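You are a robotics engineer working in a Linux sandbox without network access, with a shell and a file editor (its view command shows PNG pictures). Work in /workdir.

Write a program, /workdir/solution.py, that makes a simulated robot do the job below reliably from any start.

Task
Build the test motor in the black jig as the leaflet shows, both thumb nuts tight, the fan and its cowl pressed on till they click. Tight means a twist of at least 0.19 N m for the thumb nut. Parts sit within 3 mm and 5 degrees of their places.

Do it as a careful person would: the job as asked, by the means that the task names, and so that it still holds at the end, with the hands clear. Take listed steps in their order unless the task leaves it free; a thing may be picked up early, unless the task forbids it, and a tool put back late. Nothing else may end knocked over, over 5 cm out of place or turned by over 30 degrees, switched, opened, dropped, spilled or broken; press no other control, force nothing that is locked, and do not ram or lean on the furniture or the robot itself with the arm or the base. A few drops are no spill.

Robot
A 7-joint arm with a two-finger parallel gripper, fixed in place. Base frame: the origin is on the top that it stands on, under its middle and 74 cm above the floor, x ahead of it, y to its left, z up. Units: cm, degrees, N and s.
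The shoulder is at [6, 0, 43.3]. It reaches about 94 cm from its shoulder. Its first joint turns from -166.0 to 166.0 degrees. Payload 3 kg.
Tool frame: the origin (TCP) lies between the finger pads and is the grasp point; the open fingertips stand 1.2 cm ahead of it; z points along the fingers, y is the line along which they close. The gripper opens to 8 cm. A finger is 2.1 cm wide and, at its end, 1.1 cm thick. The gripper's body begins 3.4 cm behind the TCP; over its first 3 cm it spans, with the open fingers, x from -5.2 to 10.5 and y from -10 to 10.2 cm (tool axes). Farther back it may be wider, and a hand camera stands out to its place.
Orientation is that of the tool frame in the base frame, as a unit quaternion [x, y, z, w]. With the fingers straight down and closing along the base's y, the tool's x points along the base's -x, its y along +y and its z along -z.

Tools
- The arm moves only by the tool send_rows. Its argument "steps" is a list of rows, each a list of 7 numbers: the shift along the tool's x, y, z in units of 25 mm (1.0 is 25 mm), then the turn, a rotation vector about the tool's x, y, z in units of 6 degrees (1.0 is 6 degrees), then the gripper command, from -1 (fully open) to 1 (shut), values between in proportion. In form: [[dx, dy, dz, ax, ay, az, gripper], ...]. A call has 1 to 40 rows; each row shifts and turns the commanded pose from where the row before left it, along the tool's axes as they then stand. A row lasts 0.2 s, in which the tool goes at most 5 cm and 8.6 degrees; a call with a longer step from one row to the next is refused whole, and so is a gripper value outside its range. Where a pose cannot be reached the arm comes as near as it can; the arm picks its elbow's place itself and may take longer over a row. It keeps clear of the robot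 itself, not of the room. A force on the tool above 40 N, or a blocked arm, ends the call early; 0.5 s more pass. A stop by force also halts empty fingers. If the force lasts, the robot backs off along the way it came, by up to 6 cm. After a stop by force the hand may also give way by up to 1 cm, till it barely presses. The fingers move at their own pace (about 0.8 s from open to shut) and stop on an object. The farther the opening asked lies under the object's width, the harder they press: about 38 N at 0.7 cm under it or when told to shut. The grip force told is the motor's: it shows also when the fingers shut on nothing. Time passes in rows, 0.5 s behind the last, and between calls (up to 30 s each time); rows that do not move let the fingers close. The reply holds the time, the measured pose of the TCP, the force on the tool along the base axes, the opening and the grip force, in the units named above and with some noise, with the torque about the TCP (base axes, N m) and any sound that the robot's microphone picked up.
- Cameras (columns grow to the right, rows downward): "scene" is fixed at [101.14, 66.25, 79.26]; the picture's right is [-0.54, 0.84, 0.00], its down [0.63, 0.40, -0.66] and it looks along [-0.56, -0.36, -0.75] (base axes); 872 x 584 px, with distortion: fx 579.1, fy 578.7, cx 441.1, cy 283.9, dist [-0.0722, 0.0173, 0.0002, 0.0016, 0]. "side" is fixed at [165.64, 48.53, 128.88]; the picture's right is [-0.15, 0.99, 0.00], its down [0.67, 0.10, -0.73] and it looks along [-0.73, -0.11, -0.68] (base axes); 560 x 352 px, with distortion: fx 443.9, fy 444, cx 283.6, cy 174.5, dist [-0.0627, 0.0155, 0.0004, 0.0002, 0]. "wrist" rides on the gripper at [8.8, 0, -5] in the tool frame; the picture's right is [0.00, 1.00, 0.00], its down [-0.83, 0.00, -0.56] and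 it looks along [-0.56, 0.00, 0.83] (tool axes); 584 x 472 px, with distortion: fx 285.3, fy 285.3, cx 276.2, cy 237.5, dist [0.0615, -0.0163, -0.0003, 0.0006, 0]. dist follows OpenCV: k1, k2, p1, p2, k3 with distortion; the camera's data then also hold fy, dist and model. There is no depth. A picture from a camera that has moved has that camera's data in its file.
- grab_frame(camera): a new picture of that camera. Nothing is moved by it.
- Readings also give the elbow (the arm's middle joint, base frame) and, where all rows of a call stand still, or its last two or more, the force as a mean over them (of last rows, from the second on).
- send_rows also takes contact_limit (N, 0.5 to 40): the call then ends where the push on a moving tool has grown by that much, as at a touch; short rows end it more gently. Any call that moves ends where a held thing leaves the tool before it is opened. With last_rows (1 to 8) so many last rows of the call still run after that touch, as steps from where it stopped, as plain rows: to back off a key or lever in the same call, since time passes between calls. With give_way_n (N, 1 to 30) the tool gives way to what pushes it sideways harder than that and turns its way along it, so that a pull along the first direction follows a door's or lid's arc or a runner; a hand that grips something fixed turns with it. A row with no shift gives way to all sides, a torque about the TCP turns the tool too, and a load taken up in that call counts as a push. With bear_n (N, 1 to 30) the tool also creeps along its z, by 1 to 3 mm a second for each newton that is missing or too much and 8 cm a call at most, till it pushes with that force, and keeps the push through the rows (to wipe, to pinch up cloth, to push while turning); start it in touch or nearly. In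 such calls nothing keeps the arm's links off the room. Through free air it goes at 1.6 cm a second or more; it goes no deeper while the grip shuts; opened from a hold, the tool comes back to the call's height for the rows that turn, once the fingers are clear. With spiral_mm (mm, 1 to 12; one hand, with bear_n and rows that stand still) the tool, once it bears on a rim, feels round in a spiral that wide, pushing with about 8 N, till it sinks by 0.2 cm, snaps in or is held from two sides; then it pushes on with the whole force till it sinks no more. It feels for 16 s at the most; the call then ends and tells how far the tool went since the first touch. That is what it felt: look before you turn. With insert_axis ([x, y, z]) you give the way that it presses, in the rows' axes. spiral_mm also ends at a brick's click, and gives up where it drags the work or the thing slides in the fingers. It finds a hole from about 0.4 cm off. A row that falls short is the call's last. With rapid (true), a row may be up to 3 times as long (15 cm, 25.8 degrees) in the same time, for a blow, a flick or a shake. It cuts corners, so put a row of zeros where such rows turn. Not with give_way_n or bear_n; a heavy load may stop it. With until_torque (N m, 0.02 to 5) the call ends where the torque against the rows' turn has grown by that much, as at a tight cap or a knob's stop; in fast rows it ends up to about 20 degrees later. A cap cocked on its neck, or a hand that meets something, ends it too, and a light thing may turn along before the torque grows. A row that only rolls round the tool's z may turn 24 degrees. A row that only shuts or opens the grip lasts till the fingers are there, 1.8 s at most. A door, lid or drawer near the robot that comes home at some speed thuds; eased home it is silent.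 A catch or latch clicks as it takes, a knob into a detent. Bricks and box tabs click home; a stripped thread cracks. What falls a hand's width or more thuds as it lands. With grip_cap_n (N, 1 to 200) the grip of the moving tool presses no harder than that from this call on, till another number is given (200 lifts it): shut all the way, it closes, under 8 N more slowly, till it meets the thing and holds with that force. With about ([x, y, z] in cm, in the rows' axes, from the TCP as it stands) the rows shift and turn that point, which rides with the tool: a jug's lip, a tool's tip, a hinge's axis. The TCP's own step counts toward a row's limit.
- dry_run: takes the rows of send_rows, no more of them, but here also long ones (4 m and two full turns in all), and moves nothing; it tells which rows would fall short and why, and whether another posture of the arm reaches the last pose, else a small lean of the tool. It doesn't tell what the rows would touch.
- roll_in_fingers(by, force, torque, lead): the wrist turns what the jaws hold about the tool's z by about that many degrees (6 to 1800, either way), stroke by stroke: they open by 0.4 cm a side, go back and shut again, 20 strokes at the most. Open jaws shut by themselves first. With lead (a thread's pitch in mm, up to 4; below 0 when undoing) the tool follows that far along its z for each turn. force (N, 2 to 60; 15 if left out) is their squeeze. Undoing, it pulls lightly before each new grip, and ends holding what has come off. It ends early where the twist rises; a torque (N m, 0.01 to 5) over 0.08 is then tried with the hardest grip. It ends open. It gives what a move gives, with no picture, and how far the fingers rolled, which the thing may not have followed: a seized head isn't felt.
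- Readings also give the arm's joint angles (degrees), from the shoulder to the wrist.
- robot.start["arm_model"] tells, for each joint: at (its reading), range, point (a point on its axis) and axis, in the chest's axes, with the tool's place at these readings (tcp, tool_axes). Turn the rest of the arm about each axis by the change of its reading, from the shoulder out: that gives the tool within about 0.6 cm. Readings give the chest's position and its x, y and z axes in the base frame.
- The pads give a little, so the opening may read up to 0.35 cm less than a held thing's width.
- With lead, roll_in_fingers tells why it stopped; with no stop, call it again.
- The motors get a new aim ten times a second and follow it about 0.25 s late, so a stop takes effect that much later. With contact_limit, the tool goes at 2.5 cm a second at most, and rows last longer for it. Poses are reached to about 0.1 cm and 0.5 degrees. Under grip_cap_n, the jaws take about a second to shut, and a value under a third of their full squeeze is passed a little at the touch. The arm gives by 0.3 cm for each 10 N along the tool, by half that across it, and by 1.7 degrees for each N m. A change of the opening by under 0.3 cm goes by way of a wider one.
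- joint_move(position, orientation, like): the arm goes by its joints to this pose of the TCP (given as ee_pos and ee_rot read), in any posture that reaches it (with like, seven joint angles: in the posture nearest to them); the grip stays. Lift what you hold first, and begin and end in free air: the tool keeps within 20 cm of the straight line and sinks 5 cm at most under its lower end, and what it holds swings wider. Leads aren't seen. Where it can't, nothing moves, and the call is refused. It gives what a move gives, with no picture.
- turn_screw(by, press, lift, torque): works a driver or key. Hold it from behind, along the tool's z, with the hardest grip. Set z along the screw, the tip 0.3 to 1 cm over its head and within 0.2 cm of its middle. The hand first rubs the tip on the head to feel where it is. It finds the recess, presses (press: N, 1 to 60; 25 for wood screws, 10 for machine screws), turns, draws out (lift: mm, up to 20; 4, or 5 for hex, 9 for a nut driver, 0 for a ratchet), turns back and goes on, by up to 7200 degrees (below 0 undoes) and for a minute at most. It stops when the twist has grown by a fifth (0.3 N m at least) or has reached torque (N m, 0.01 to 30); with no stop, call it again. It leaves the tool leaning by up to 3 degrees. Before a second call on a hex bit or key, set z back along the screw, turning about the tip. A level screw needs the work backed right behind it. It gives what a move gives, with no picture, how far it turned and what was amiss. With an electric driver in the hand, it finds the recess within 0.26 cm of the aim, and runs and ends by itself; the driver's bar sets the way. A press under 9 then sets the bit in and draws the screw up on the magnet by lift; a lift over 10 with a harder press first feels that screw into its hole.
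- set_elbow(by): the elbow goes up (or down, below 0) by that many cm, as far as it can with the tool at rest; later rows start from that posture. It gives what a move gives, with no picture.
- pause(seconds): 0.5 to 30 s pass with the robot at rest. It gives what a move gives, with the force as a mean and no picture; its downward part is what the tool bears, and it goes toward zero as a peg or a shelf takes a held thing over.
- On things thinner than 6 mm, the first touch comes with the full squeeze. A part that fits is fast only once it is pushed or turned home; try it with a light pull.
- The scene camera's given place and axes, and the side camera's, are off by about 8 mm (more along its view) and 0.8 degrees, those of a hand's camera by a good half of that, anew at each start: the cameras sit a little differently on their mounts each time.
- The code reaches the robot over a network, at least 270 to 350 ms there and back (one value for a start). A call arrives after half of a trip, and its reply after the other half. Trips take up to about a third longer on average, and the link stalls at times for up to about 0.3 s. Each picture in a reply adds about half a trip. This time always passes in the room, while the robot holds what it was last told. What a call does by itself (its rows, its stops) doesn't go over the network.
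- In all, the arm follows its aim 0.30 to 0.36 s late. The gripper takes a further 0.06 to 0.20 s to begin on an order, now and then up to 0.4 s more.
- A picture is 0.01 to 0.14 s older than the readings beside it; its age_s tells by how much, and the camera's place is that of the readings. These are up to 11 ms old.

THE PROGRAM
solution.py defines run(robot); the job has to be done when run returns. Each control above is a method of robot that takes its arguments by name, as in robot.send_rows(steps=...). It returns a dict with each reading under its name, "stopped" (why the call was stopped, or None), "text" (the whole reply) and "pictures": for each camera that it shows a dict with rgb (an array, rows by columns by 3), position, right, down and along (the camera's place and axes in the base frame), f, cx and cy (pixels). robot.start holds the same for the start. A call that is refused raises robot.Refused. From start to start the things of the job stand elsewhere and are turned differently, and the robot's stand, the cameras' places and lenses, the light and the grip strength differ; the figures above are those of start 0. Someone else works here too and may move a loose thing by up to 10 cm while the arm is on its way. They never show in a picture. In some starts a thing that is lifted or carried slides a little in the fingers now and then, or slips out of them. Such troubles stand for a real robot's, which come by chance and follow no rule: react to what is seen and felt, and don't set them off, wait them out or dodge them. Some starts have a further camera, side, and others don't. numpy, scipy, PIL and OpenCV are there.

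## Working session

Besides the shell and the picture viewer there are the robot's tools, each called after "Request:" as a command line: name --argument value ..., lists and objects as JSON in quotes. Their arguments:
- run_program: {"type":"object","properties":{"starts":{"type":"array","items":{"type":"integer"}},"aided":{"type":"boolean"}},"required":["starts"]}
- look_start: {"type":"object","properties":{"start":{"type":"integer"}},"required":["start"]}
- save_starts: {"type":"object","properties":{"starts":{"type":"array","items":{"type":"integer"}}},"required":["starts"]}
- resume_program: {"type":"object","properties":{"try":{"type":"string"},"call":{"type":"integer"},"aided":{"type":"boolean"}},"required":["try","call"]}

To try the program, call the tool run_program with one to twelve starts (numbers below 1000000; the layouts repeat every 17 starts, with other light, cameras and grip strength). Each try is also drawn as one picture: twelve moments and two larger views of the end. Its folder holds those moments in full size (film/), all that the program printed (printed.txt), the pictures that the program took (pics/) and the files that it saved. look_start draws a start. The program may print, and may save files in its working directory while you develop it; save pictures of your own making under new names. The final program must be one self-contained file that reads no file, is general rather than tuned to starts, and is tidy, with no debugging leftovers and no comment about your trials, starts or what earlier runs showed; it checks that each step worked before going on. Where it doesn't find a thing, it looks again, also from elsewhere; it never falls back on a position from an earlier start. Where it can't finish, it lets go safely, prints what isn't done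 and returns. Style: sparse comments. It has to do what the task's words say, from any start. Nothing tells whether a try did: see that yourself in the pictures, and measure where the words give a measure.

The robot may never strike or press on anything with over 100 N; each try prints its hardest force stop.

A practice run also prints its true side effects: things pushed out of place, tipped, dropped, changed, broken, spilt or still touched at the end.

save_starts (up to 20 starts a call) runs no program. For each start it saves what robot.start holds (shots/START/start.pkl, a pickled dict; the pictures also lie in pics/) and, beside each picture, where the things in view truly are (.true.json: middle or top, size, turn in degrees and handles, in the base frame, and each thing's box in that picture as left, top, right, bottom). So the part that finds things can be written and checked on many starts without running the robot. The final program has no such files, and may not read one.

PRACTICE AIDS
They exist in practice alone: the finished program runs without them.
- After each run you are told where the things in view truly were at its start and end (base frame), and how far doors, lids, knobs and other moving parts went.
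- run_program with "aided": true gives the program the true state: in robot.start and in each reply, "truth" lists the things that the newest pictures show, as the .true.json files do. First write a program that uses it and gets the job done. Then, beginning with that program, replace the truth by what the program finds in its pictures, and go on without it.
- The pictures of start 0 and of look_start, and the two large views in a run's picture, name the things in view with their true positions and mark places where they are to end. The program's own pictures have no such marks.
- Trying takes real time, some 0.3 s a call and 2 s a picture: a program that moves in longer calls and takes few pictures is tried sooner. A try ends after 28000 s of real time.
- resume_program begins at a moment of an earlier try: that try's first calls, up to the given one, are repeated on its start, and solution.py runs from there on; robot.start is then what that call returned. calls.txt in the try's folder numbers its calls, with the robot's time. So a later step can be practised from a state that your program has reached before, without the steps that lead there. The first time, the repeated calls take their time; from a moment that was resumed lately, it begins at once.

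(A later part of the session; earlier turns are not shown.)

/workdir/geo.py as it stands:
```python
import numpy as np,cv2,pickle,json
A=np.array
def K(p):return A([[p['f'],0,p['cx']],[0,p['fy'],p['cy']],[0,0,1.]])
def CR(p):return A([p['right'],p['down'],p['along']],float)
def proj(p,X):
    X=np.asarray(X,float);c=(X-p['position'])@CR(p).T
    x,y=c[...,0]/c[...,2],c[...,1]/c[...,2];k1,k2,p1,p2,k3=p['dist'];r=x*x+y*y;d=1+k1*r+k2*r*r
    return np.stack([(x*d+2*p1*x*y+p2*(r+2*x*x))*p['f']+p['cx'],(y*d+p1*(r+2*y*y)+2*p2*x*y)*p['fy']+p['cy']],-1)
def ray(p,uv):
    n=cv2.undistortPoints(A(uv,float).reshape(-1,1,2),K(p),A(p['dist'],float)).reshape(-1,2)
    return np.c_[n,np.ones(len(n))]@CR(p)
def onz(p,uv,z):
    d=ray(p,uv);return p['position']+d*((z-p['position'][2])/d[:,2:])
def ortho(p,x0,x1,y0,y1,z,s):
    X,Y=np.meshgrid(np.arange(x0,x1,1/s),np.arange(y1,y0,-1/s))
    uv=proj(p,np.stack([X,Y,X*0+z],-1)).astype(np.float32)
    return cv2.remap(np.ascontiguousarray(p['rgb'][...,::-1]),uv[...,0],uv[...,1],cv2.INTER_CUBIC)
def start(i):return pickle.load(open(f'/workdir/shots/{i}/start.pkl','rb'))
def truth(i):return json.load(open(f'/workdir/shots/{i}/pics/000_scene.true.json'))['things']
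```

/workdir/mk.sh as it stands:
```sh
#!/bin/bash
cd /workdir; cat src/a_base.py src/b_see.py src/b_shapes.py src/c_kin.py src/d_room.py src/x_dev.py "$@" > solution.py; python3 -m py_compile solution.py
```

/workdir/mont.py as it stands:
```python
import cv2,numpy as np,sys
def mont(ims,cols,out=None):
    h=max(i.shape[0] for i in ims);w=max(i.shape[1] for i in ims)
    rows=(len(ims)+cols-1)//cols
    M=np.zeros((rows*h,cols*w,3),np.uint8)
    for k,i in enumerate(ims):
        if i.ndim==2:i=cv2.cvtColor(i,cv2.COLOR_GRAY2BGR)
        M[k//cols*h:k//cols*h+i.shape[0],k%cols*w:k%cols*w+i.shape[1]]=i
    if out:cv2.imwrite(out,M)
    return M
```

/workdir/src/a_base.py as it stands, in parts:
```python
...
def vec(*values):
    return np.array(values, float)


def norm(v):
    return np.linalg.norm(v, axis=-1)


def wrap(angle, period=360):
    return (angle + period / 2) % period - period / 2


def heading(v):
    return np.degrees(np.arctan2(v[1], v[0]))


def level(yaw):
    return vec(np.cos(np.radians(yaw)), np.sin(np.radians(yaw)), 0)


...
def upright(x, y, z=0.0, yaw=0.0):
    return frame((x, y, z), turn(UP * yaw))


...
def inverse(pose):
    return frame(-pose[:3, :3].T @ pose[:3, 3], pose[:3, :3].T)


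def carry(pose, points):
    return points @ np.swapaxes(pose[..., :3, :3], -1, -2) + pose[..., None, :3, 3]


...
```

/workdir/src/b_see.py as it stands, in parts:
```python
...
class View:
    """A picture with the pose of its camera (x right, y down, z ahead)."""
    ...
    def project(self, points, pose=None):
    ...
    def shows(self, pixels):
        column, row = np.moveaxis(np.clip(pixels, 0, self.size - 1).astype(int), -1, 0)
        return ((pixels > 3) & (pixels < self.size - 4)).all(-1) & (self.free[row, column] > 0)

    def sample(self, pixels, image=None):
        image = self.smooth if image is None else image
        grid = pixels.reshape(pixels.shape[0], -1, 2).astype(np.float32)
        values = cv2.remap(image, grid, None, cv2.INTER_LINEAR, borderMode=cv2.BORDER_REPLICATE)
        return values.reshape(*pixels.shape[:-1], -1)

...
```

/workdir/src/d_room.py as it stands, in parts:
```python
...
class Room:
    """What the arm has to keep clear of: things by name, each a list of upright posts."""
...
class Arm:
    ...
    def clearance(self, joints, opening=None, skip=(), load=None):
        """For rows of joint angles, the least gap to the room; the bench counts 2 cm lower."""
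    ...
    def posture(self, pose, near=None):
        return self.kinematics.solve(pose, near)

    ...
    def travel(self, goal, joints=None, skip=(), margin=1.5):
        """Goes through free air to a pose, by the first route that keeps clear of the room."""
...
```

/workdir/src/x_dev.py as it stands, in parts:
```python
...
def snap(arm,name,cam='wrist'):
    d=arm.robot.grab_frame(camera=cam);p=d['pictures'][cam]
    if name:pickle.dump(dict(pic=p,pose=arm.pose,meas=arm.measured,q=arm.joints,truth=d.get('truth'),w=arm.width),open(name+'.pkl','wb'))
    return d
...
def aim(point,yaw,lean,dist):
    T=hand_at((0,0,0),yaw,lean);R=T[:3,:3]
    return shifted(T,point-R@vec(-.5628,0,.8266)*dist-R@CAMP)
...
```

```bash
cd /workdir && cat runs/015_start15/printed.txt | cut -c1-330
```

```text
(-0.4, 0) False foot 12.34 [-0.12  0.12] [ 0.2  0.1 -0.4] [-0.01, -0.01, 0.03] [([42.4, 34.4, 13.9], -135.0, 1, [12.4, 15.4])]
(-0.3, 0) False foot 12.25 [-0.09  0.11] [ 0.3 -1.2  0.4] [-0.01, -0.02, -0.03] [([42.5, 34.3, 13.9], -135.0, 1, [12.4, 15.4])]
(-0.2, 0) False foot 12.35 [-0.18  0.08] [ 0.1 -0.4 -0.2] [-0.03, 0.01, -0.01] [([42.5, 34.4, 13.9], -135.0, 1, [12.4, 15.4])]
(-0.1, 0) False foot 11.68 [-0.02  0.1 ] [ 1.6  1.1 -2.5] [0.02, -0.11, -0.02] [([42.8, 34.4, 13.3], -135.0, 0, [11.8, 14.8])]
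(0, 0) False foot 12.23 [ 0.09 -0.  ] [-1.6 -0.8 -0.7] [0.0, 0.03, 0.01] [([42.8, 34.4, 13.8], -135.0, 2, [12.3, 15.4])]
(0.1, 0) False foot 12.33 [ 0.08 -0.  ] [-0.2 -0.4 -0.7] [0.0, 0.0, -0.01] [([43.0, 34.3, 13.9], -135.0, 2, [12.4, 15.5])]
(0.2, 0) False foot 12.39 [0.1  0.01] [-0.4  0.1  0.1] [0.0, -0.01, -0.02] [([43.1, 34.4, 13.9], -135.0, 2, [12.4, 15.5])]
(0.3, 0) False foot 12.40 [ 0.02 -0.01] [ 0.1 -0.6  0.4] [-0.02, 0.03, -0.01] [([43.2, 34.3, 13.9], -135.0, 2, [12.4, 15.5])]
(0.4, 0) False foot 12.44 [0.08 0.03] [-1.1  0.   0.4] [0.0, 0.03, 0.02] [([43.2, 34.4, 13.9], -135.0, 2, [12.4, 15.5])]
(0, -0.4) False foot 12.29 [0.04 0.03] [-0.2  0.2  0. ] [0.01, 0.02, 0.04] [([42.9, 34.0, 13.9], -135.0, 2, [12.4, 15.5])]
(0, -0.3) False foot 12.43 [-0.01 -0.02] [ 0.4 -0.1  0.5] [0.01, 0.01, -0.03] [([42.8, 34.0, 13.9], -135.0, 2, [12.4, 15.5])]
(0, -0.2) False foot 12.36 [0.04 0.02] [-0.5  1.  -0.9] [0.02, 0.02, 0.01] [([42.9, 34.2, 13.9], -135.0, 2, [12.3, 15.4])]
(0, -0.1) False foot 11.77 [0.05 0.13] [0.1 0.8 0.7] [0.01, 0.02, 0.04] [([42.8, 34.3, 13.3], -135.0, 0, [11.8, 14.8])]
(0, 0.1) False foot 12.44 [ 0.09 -0.03] [0.8 0.2 0.6] [0.0, 0.01, -0.02] [([42.8, 34.5, 13.9], -135.0, 2, [12.4, 15.5])]
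(0, 0.2) False foot 12.45 [0.05 0.11] [0.  0.2 0. ] [0.0, -0.01, 0.0] [([42.8, 34.6, 13.9], -135.0, 2, [12.4, 15.5])]
(0, 0.3) False foot 12.32 [-0.08  0.08] [0.  0.2 0.1] [0.02, 0.01, 0.01] [([42.9, 34.7, 13.9], -135.0, 2, [12.4, 15.5])]
(0, 0.4) False foot 12.36 [-0.11 -0.01] [ 0.5 -1.2  0.8] [-0.01, -0.03, -0.02] [([42.8, 34.8, 13.9], -135.0, 2, [12.4, 15.5])]
spiral z 14.5 cmd 14.5 F [-0.89 -1.43  5.71] w 2.42 39.9 stopped in row 3: it sank and bears again, or is held from t ['the tool went since the first touch: [-0.19, -0.02, -0.64]']
3.6999999999999886 [-0.08 -0.16] [([42.8, 34.3, 13.3], -135.0, 0, [11.8, 14.8])]
spiral z 14.58 cmd 14.58 F [-0.84 -0.25  6.45] w 2.42 39.8 stopped in row 3: it sank and bears again, or is held from t ['the tool went since the first touch: [0.06, 0.32, -0.62]']
4.599999999999966 [-0.14  0.05] [([42.8, 34.3, 13.3], -135.0, 0, [11.8, 14.8])]
turn z 14.52 cmd 14.52 F [-0.9  0.3  2.5] w 2.42 39.7  []
[0.01, -0.01, 0.04] [([42.9, 34.3, 13.3], -147.0, 0, [11.8, 14.8])]
turn z 14.51 cmd 14.51 F [ 0.2 -1.7  5.3] w 2.42 39.7  []
[-0.02, -0.01, 0.0] [([42.9, 34.3, 13.3], -159.0, 0, [11.8, 14.8])]
turn z 14.51 cmd 14.51 F [ 0.7 -1.8  3.5] w 2.42 40.5  []
[-0.03, 0.0, 0.04] [([42.9, 34.3, 13.3], -171.0, 0, [11.8, 14.8])]
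turn z 14.51 cmd 14.51 F [-0.2 -1.5  4.5] w 2.42 39.6  []
[-0.01, 0.03, 0.01] [([42.9, 34.3, 13.3], 176.0, 0, [11.8, 14.8])]
turn z 14.5 cmd 14.5 F [-1.3 -1.   5.5] w 2.42 40.0  []
[-0.04, -0.02, 0.04] [([42.9, 34.3, 13.2], 153.0, 0, [11.7, 14.7])]
turn z 14.49 cmd 14.49 F [-1.2 -0.7  5.8] w 2.42 40.2  []
[-0.06, 0.02, 0.05] [([42.9, 34.3, 13.2], 129.0, 0, [11.7, 14.7])]
turn z 14.49 cmd 14.49 F [-1.1  0.4  4.8] w 2.42 39.7  []
[-0.04, 0.01, 0.02] [([42.9, 34.3, 13.2], 105.0, 0, [11.7, 14.7])]
turn z 14.48 cmd 14.48 F [-0.5 -2.1  4.9] w 2.42 39.9  []
[-0.06, -0.02, 0.0] [([42.9, 34.3, 13.2], 80.0, 0, [11.7, 14.7])]
pull z 14.53 cmd 14.53 F [ 1.2  1.3 -2.3] w 2.42 40.6 stopped in row 5: the force on the tool changed by as much a []
[([42.8, 34.3, 13.2], 81.0, 0, [11.7, 14.7])]
```

```bash
cd /workdir
cat > t11.py <<'E'
from dev import *
import geo
def ortho(v,origin,size,z,s,img=None):
    X,Y=np.meshgrid(np.arange(size[0]*s)/s-size[0]/2,np.arange(size[1]*s)/s-size[1]/2)
    P=carry(origin,np.c_[X.ravel(),Y.ravel(),X.ravel()*0+z]);u=v.project(P).reshape(*X.shape,2)
    return v.sample(u,img)*v.shows(u)[...,None],P.reshape(*X.shape,3)
ims=[];res={}
for s in range(17):
    v=View(geo.start(s)['pictures']['scene'])
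    o,P=ortho(v,upright(40,0),(130,170),3.5,2)
    r,g,b=np.moveaxis(o,-1,0)+8
    yel=np.clip((np.minimum(r,g*1.15)/b-1.6)/1.0,0,1)*(g>.68*r)*(r>.85*g);dark=np.clip((95-o.max(-1))/30,0,1)*(o.max(-1)>0)
    best=(-9,)
    x,y=np.meshgrid(np.arange(-20,21)/2,np.arange(-20,21)/2)
    for a in range(0,180,5):
        u,w=abs(x*level(a)[0]+y*level(a)[1]),abs(-x*level(a)[1]+y*level(a)[0])
        gd=((u>5.8)&(u<6.7)&(w<2.1))|((u>3.6)&(u<6.7)&(w>1.3)&(w<2.1));body=(u<7.3)&(w<3.3)&((u<3)|(w>2.6))
        sc=cv2.filter2D(yel.astype(np.float32),-1,(gd/gd.sum()).astype(np.float32))*cv2.filter2D(dark.astype(np.float32),-1,(body/body.sum()).astype(np.float32))
        k=np.unravel_index(sc.argmax(),sc.shape)
        if sc[k]>best[0]:best=(sc[k],P[k],a)
    T=geo.truth(s);c=np.array([t['centre'] for t in T[:11]]);J=upright(*best[1][:2],0,best[2]);L=carry(inverse(J),c)
    lf=[(carry(inverse(J),vec(t['centre']))[0].round(0),wrap(t['yaw']-best[2],180)) for t in T if t['name']=='leaflet']
    print(s,best,L.min(0)[:2].round(0),L.max(0)[:2].round(0),'robot',inverse(J)[:2,3].round(0),lf);res[s]=(*best[1][:2],best[2])
    im=np.ascontiguousarray(ortho(v,J,(140,100),0,3)[0][::-1,:,::-1]).astype(np.uint8);cv2.putText(im,str(s),(5,20),0,.7,(0,255,255),2);ims.append(im)
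mont(ims,4,'v/a.png');pickle.dump(res,open('jigs.pkl','wb'))
E
python3 t11.py
```

```text
0 (np.float32(0.9733508), array([41.5, 29. ,  3.5]), 45) [-37.  -9.] [37. 26.] robot [-50.   9.] []
1 (np.float32(1.0), array([50. , 17. ,  3.5]), 0) [-33. -16.] [36. 12.] robot [-50. -17.] [(array([ 17., -34.,  13.]), -10.0)]
2 (np.float32(0.9706328), array([51.5, -3.5,  3.5]), 0) [-38. -19.] [33. 11.] robot [-52.   4.] []
3 (np.float32(0.93817925), array([49.5,  3.5,  3.5]), 0) [-21. -15.] [41. 22.] robot [-50.  -4.] [(array([-19.,  31.,  13.]), 3.0)]
4 (np.float32(0.8899721), array([30.5, 27. ,  3.5]), 45) [-37. -24.] [26.  7.] robot [-41.   2.] [(array([  9., -41.,  13.]), -3.0)]
5 (np.float32(0.9876625), array([39. , 33. ,  3.5]), 45) [-36. -23.] [27. 11.] robot [-51.   4.] []
6 (np.float32(0.36594138), array([44.5,  0. ,  3.5]), 0) [-17. -14.] [42. 19.] robot [-44.   0.] [(array([-15.,  37.,  13.]), -8.0)]
7 (np.float32(0.9918518), array([50.5, -5.5,  3.5]), 0) [-35. -21.] [35. 15.] robot [-50.   6.] []
8 (np.float32(0.6017656), array([52.5,  8.5,  3.5]), 0) [-40. -21.] [29.  7.] robot [-52.  -8.] [(array([ 15., -39.,  13.]), -1.0)]
9 (np.float32(1.0), array([48. , -4.5,  3.5]), 0) [-27. -14.] [42. 10.] robot [-48.   4.] []
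10 (np.float32(0.9181177), array([ 30.5, -40.5,   3.5]), 135) [-32. -23.] [26.  9.] robot [50. -7.] [(array([ 21., -36.,  13.]), -2.0)]
11 (np.float32(0.9968282), array([ 39.5, -17.5,   3.5]), 135) [-44. -13.] [41. 20.] robot [40. 16.] [(array([-8., 38., 13.]), 3.0)]
12 (np.float32(0.93712276), array([50. , 26. ,  3.5]), 0) [-41. -24.] [36. 12.] robot [-50. -26.] []
13 (np.float32(0.9698129), array([38.5, 31. ,  3.5]), 45) [-29. -23.] [37. 10.] robot [-49.   5.] [(array([ 19., -31.,  13.]), -1.0)]
14 (np.float32(0.9185522), array([50. , 28. ,  3.5]), 0) [-38. -23.] [34. 10.] robot [-50. -28.] []
15 (np.float32(0.9273605), array([38.5, 31. ,  3.5]), 45) [-17. -11.] [32. 21.] robot [-49.   5.] []
16 (np.float32(0.98395646), array([ 32.5, -38.5,   3.5]), 135) [-29. -10.] [33. 19.] robot [50. -4.] []
```

View /workdir/v/a.png

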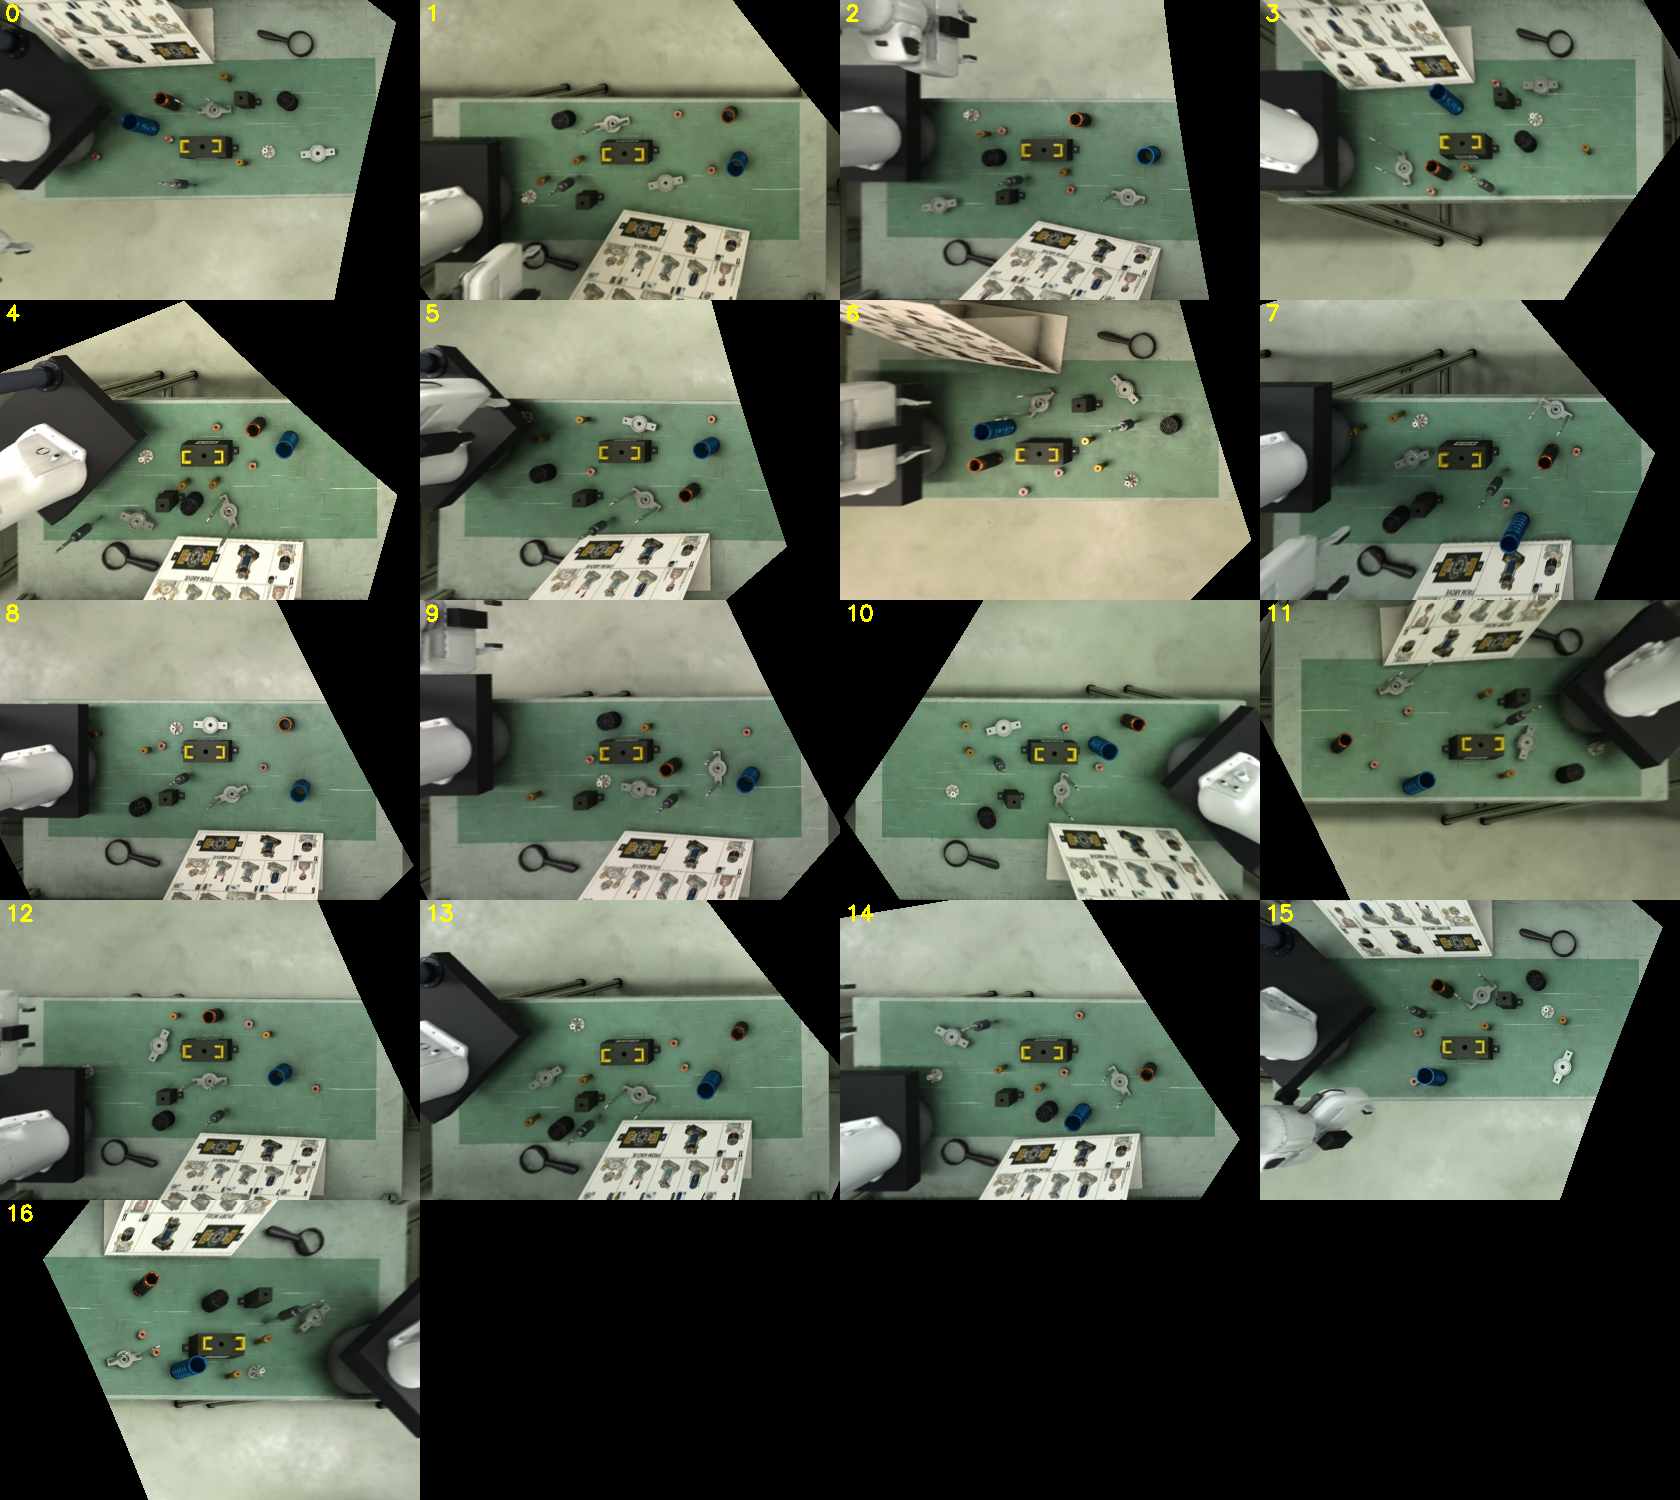

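```bash
cd /workdir && cat t6.py t8.py
```

```text
from dev import *
import fit0
fs=sorted(glob.glob('runs/008_start15/*.pkl'),key=os.path.getmtime)
last=None
for f in sorted(fs):
    t=[x['centre'] for x in pickle.load(open(f,'rb'))['truth'] if 'nut' in x['name'] and x['centre'][0]<50]
    if t and t!=last:print(f,t);last=t
V=[loadv(f) for f in fs if '/jig' in f];print(len(V))
def J(*a):
    E=fit0.jig(*a);return E[(abs(abs(E[:,0])-a[0])>1e-6)|(fit0.jig(7.7,3.55,3,.8)[:,1]**2>2.3**2)]
n=len(V)
x=np.r_[.3,.3,.6,0,-1,1,39.65,31.05,43.5,7.5,3.5,3,.8,np.zeros(6*n)]
def cam(x,i):return nudge(nudge(V[i].hand,x[13+6*i:19+6*i])@NOM,x[:6])
for reach in(8,5,3,2,1.5):
    E=fit0.place(J(*x[9:13]),*x[6:9]);M=[]
    for i,v in enumerate(V):v.pose=cam(x,i);M.append(v.edges_near(E[:,:3],E[:,3:],reach))
    def res(x):
        E=fit0.place(J(*x[9:13]),*x[6:9])
        return np.concatenate([((v.project(E[:,:3],cam(x,i))-u)*nn).sum(1)*np.minimum(c/15,1)*(c>4) for i,(v,(u,nn,c)) in enumerate(zip(V,M))]+[(x[13:].reshape(-1,6)/[.03,.03,.03,.15,.15,.15]).ravel()*.5])
    s=least_squares(res,x,loss='soft_l1',f_scale=.3,x_scale='jac',max_nfev=8);x=s.x;print(x[:13],np.median(abs(s.fun))*1.48)
print(x[13:].reshape(-1,6),x[13:].reshape(-1,6).std(0))
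pickle.dump(nudge(NOM,x[:6]),open('mount15.pkl','wb'));print(nudge(NOM,x[:6]))
print(np.mean([np.r_[(inverse(v.hand)@v.given)[:3,3],rotvec((inverse(v.hand@NOM)@v.given)[:3,:3])] for v in V],0))
from dev import *
exec(open('src/b_shapes.py').read())
mount=pickle.load(open('mount15.pkl','rb'))
T=json.load(open('shots/15/pics/000_scene.true.json'))['things'];T[7]['centre']=[43,44.6,0]
N={0:'front shield',4:'bearing',2:'stator',3:'rotor',5:'housing',6:'rear shield',7:'nut',9:'fan',10:'cowl'}
ims=[]
for k,name in N.items():
    S=SHAPES[name];V=[loadv(f,mount) for f in sorted(glob.glob(f'runs/008_start15/part{k}_*.pkl'))]
    rows=[];xs=[];pics=[]
    for v in V:
        x=vec(*T[k]['centre'][:2],0,T[k]['yaw'])
        for reach in(3,2,1.5):
            P=upright(*x);L=S.outline(carry(inverse(P),v.eye[None])[0]);u,n,c=v.edges_near(carry(P,L[:,:3]),L[:,3:]@P[:3,:3].T,reach)
            w=np.minimum(c/15,1)*(c>4)
            f=lambda y:((v.project(carry(upright(y[0],y[1],0,y[2]),L[:,:3]))-u)*n).sum(1)*w
            y=least_squares(lambda y:np.r_[f(y),(y[2]-x[3])*(.01 if 'shield' in name else 100)],x[[0,1,3]],loss='cauchy',f_scale=.5).x;x[[0,1,3]]=y
        xs.append(x-vec(*T[k]['centre'][:2],0,T[k]['yaw']));P=upright(*x)
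        u,n,c=v.edges_near(carry(P,L[:,:3]),L[:,3:]@P[:3,:3].T,2.5)
        pics.append(over(v,carry(P,L[:,:3]),340))
        g=lambda d:((v.project(carry(P,L[:,:3]+d))-u)*n).sum(1)
        cx=np.where(np.hypot(abs(L[:,0])-STUD,L[:,1])<.7,np.sign(L[:,0])*STUD,0);rad=np.c_[L[:,0]-cx,L[:,1],0*cx];r=norm(rad);rad/=r[:,None]
        isc=abs((rad*L[:,3:]).sum(1))<1e-6
        r0=g(0)
        for i in np.where(isc&(c>5))[0]:rows.append((abs(cx[i]),round(r[i],2),round(L[i,2],2) if L[i,5]==0 else -1,r0[i],(g(rad*.01)[i]-r0[i])*100,(g(UP*.01)[i]-r0[i])*100,c[i],(g(np.c_[np.sign(cx),0*cx,0*cx]*.01)[i]-r0[i])*100))
    print(name,np.mean(xs,0),np.std(xs,0));rows=np.array(rows)
    for key in sorted(set(map(tuple,rows[:,:3]))):
        R=rows[(rows[:,:3]==key).all(1)]
        if len(R)<12:continue
        s=least_squares(lambda d:np.r_[R[:,3]+R[:,[4,5,7]]@d,d*2],[0,0,0],loss='cauchy',f_scale=.5)
        print('    ',np.array(key),'->',np.round(np.array(key)+s.x[[2,0,1]],2),len(R),'c',int(np.median(R[:,6])),'e',round(np.median(abs(s.fun)),2))
    if k in(0,6,3,2):ims+=(pics+pics)[0:10:2][:5]
mont(ims,5,'v/a.png')
```

```bash
cd /workdir && cat > main4.py <<'E'
def run(robot):
    room=Room();arm=Arm(robot,room)
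    T0=robot.start['truth']
    import json
    jigs=pickle.load(open('/workdir/jigs.pkl','rb'))
    def sig(T):return np.array([t['centre'] for t in T if 'leaf' not in t['name'] and 'glass' not in t['name']])
    lay=min(range(17),key=lambda s:norm(sig(T0)[:,None]-sig(json.load(open(f'/workdir/shots/{s}/pics/000_scene.true.json'))['things'])).min(1).mean())
    x,y,a=jigs[lay]
    if lay not in(0,3,6,11,15,16):a+=180
    B=upright(x,y,0,a);arm.hub=B[:3,3];print(lay,x,y,a)
    room.leaflet=B@upright(0,24)
    room.things['all']=[(*carry(B,vec((s,t,0)))[0,:2],12,12) for s in range(-36,37,12) for t in(-6,8,16)]
    out=heading(B[:3,0]*np.sign(B[:3,0]@B[:3,3]));sg=np.sign(B[:3,0]@B[:3,3])
    def look(name,p,dist,yaw,lean):
        c=sorted([(dy,dl) for dy in range(-90,91,15) for dl in(0,10,-10,20,-20,30)],key=lambda d:abs(d[0])/2+abs(d[1]))
        for dy,dl in c:
            T=aim(p,yaw+dy,lean+dl,dist);q=arm.posture(T)
            if q is not None and arm.clearance(q[None])[0]>2:break
        else:print(name,'none');return
        try:arm.travel(T,q)
        except Failed as e:print(name,e);return
        snap(arm,name);print(name,dy,dl,T[:3,3],q.round(),(arm.measured-T)[:3,3])
    for k,(s,t) in enumerate([(0,-3),(20,-3),(36,-3),(36,15),(20,15),(0,15)]):
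        look(f's{k}',carry(B,vec((s*sg,t,0)))[0],36,out,-10)
    for k,(s,t) in enumerate([(-12,15),(-28,15),(-28,-3),(-12,-3)]):
        p=carry(B,vec((s*sg,t,0)))[0]
        look(f's{k+6}',p,36,out+180,-15)
    for k,(p,yaw) in enumerate([((13,8,0),200),((11,14,0),225),((8,17,0),255)]):
        look(f'u{k}',vec(*p),34,yaw,22)
    room.things['all']=[(*t['centre'][:2],t['size'][0]/2,t['size'][2]) for t in T0[:11] if 'leaf' not in t['name'] and 'glass' not in t['name']]+[(x,y,8,4)]
    for k,(yaw,lean) in enumerate([(110,-10),(55,-35),(0,0),(0,-50),(-55,-35),(-110,-10),(180,-30)]):
        look(f'c{k}',vec(x,y,3),18,out+yaw,lean)
E
./mk.sh main4.py
```

```text
(no output)
```

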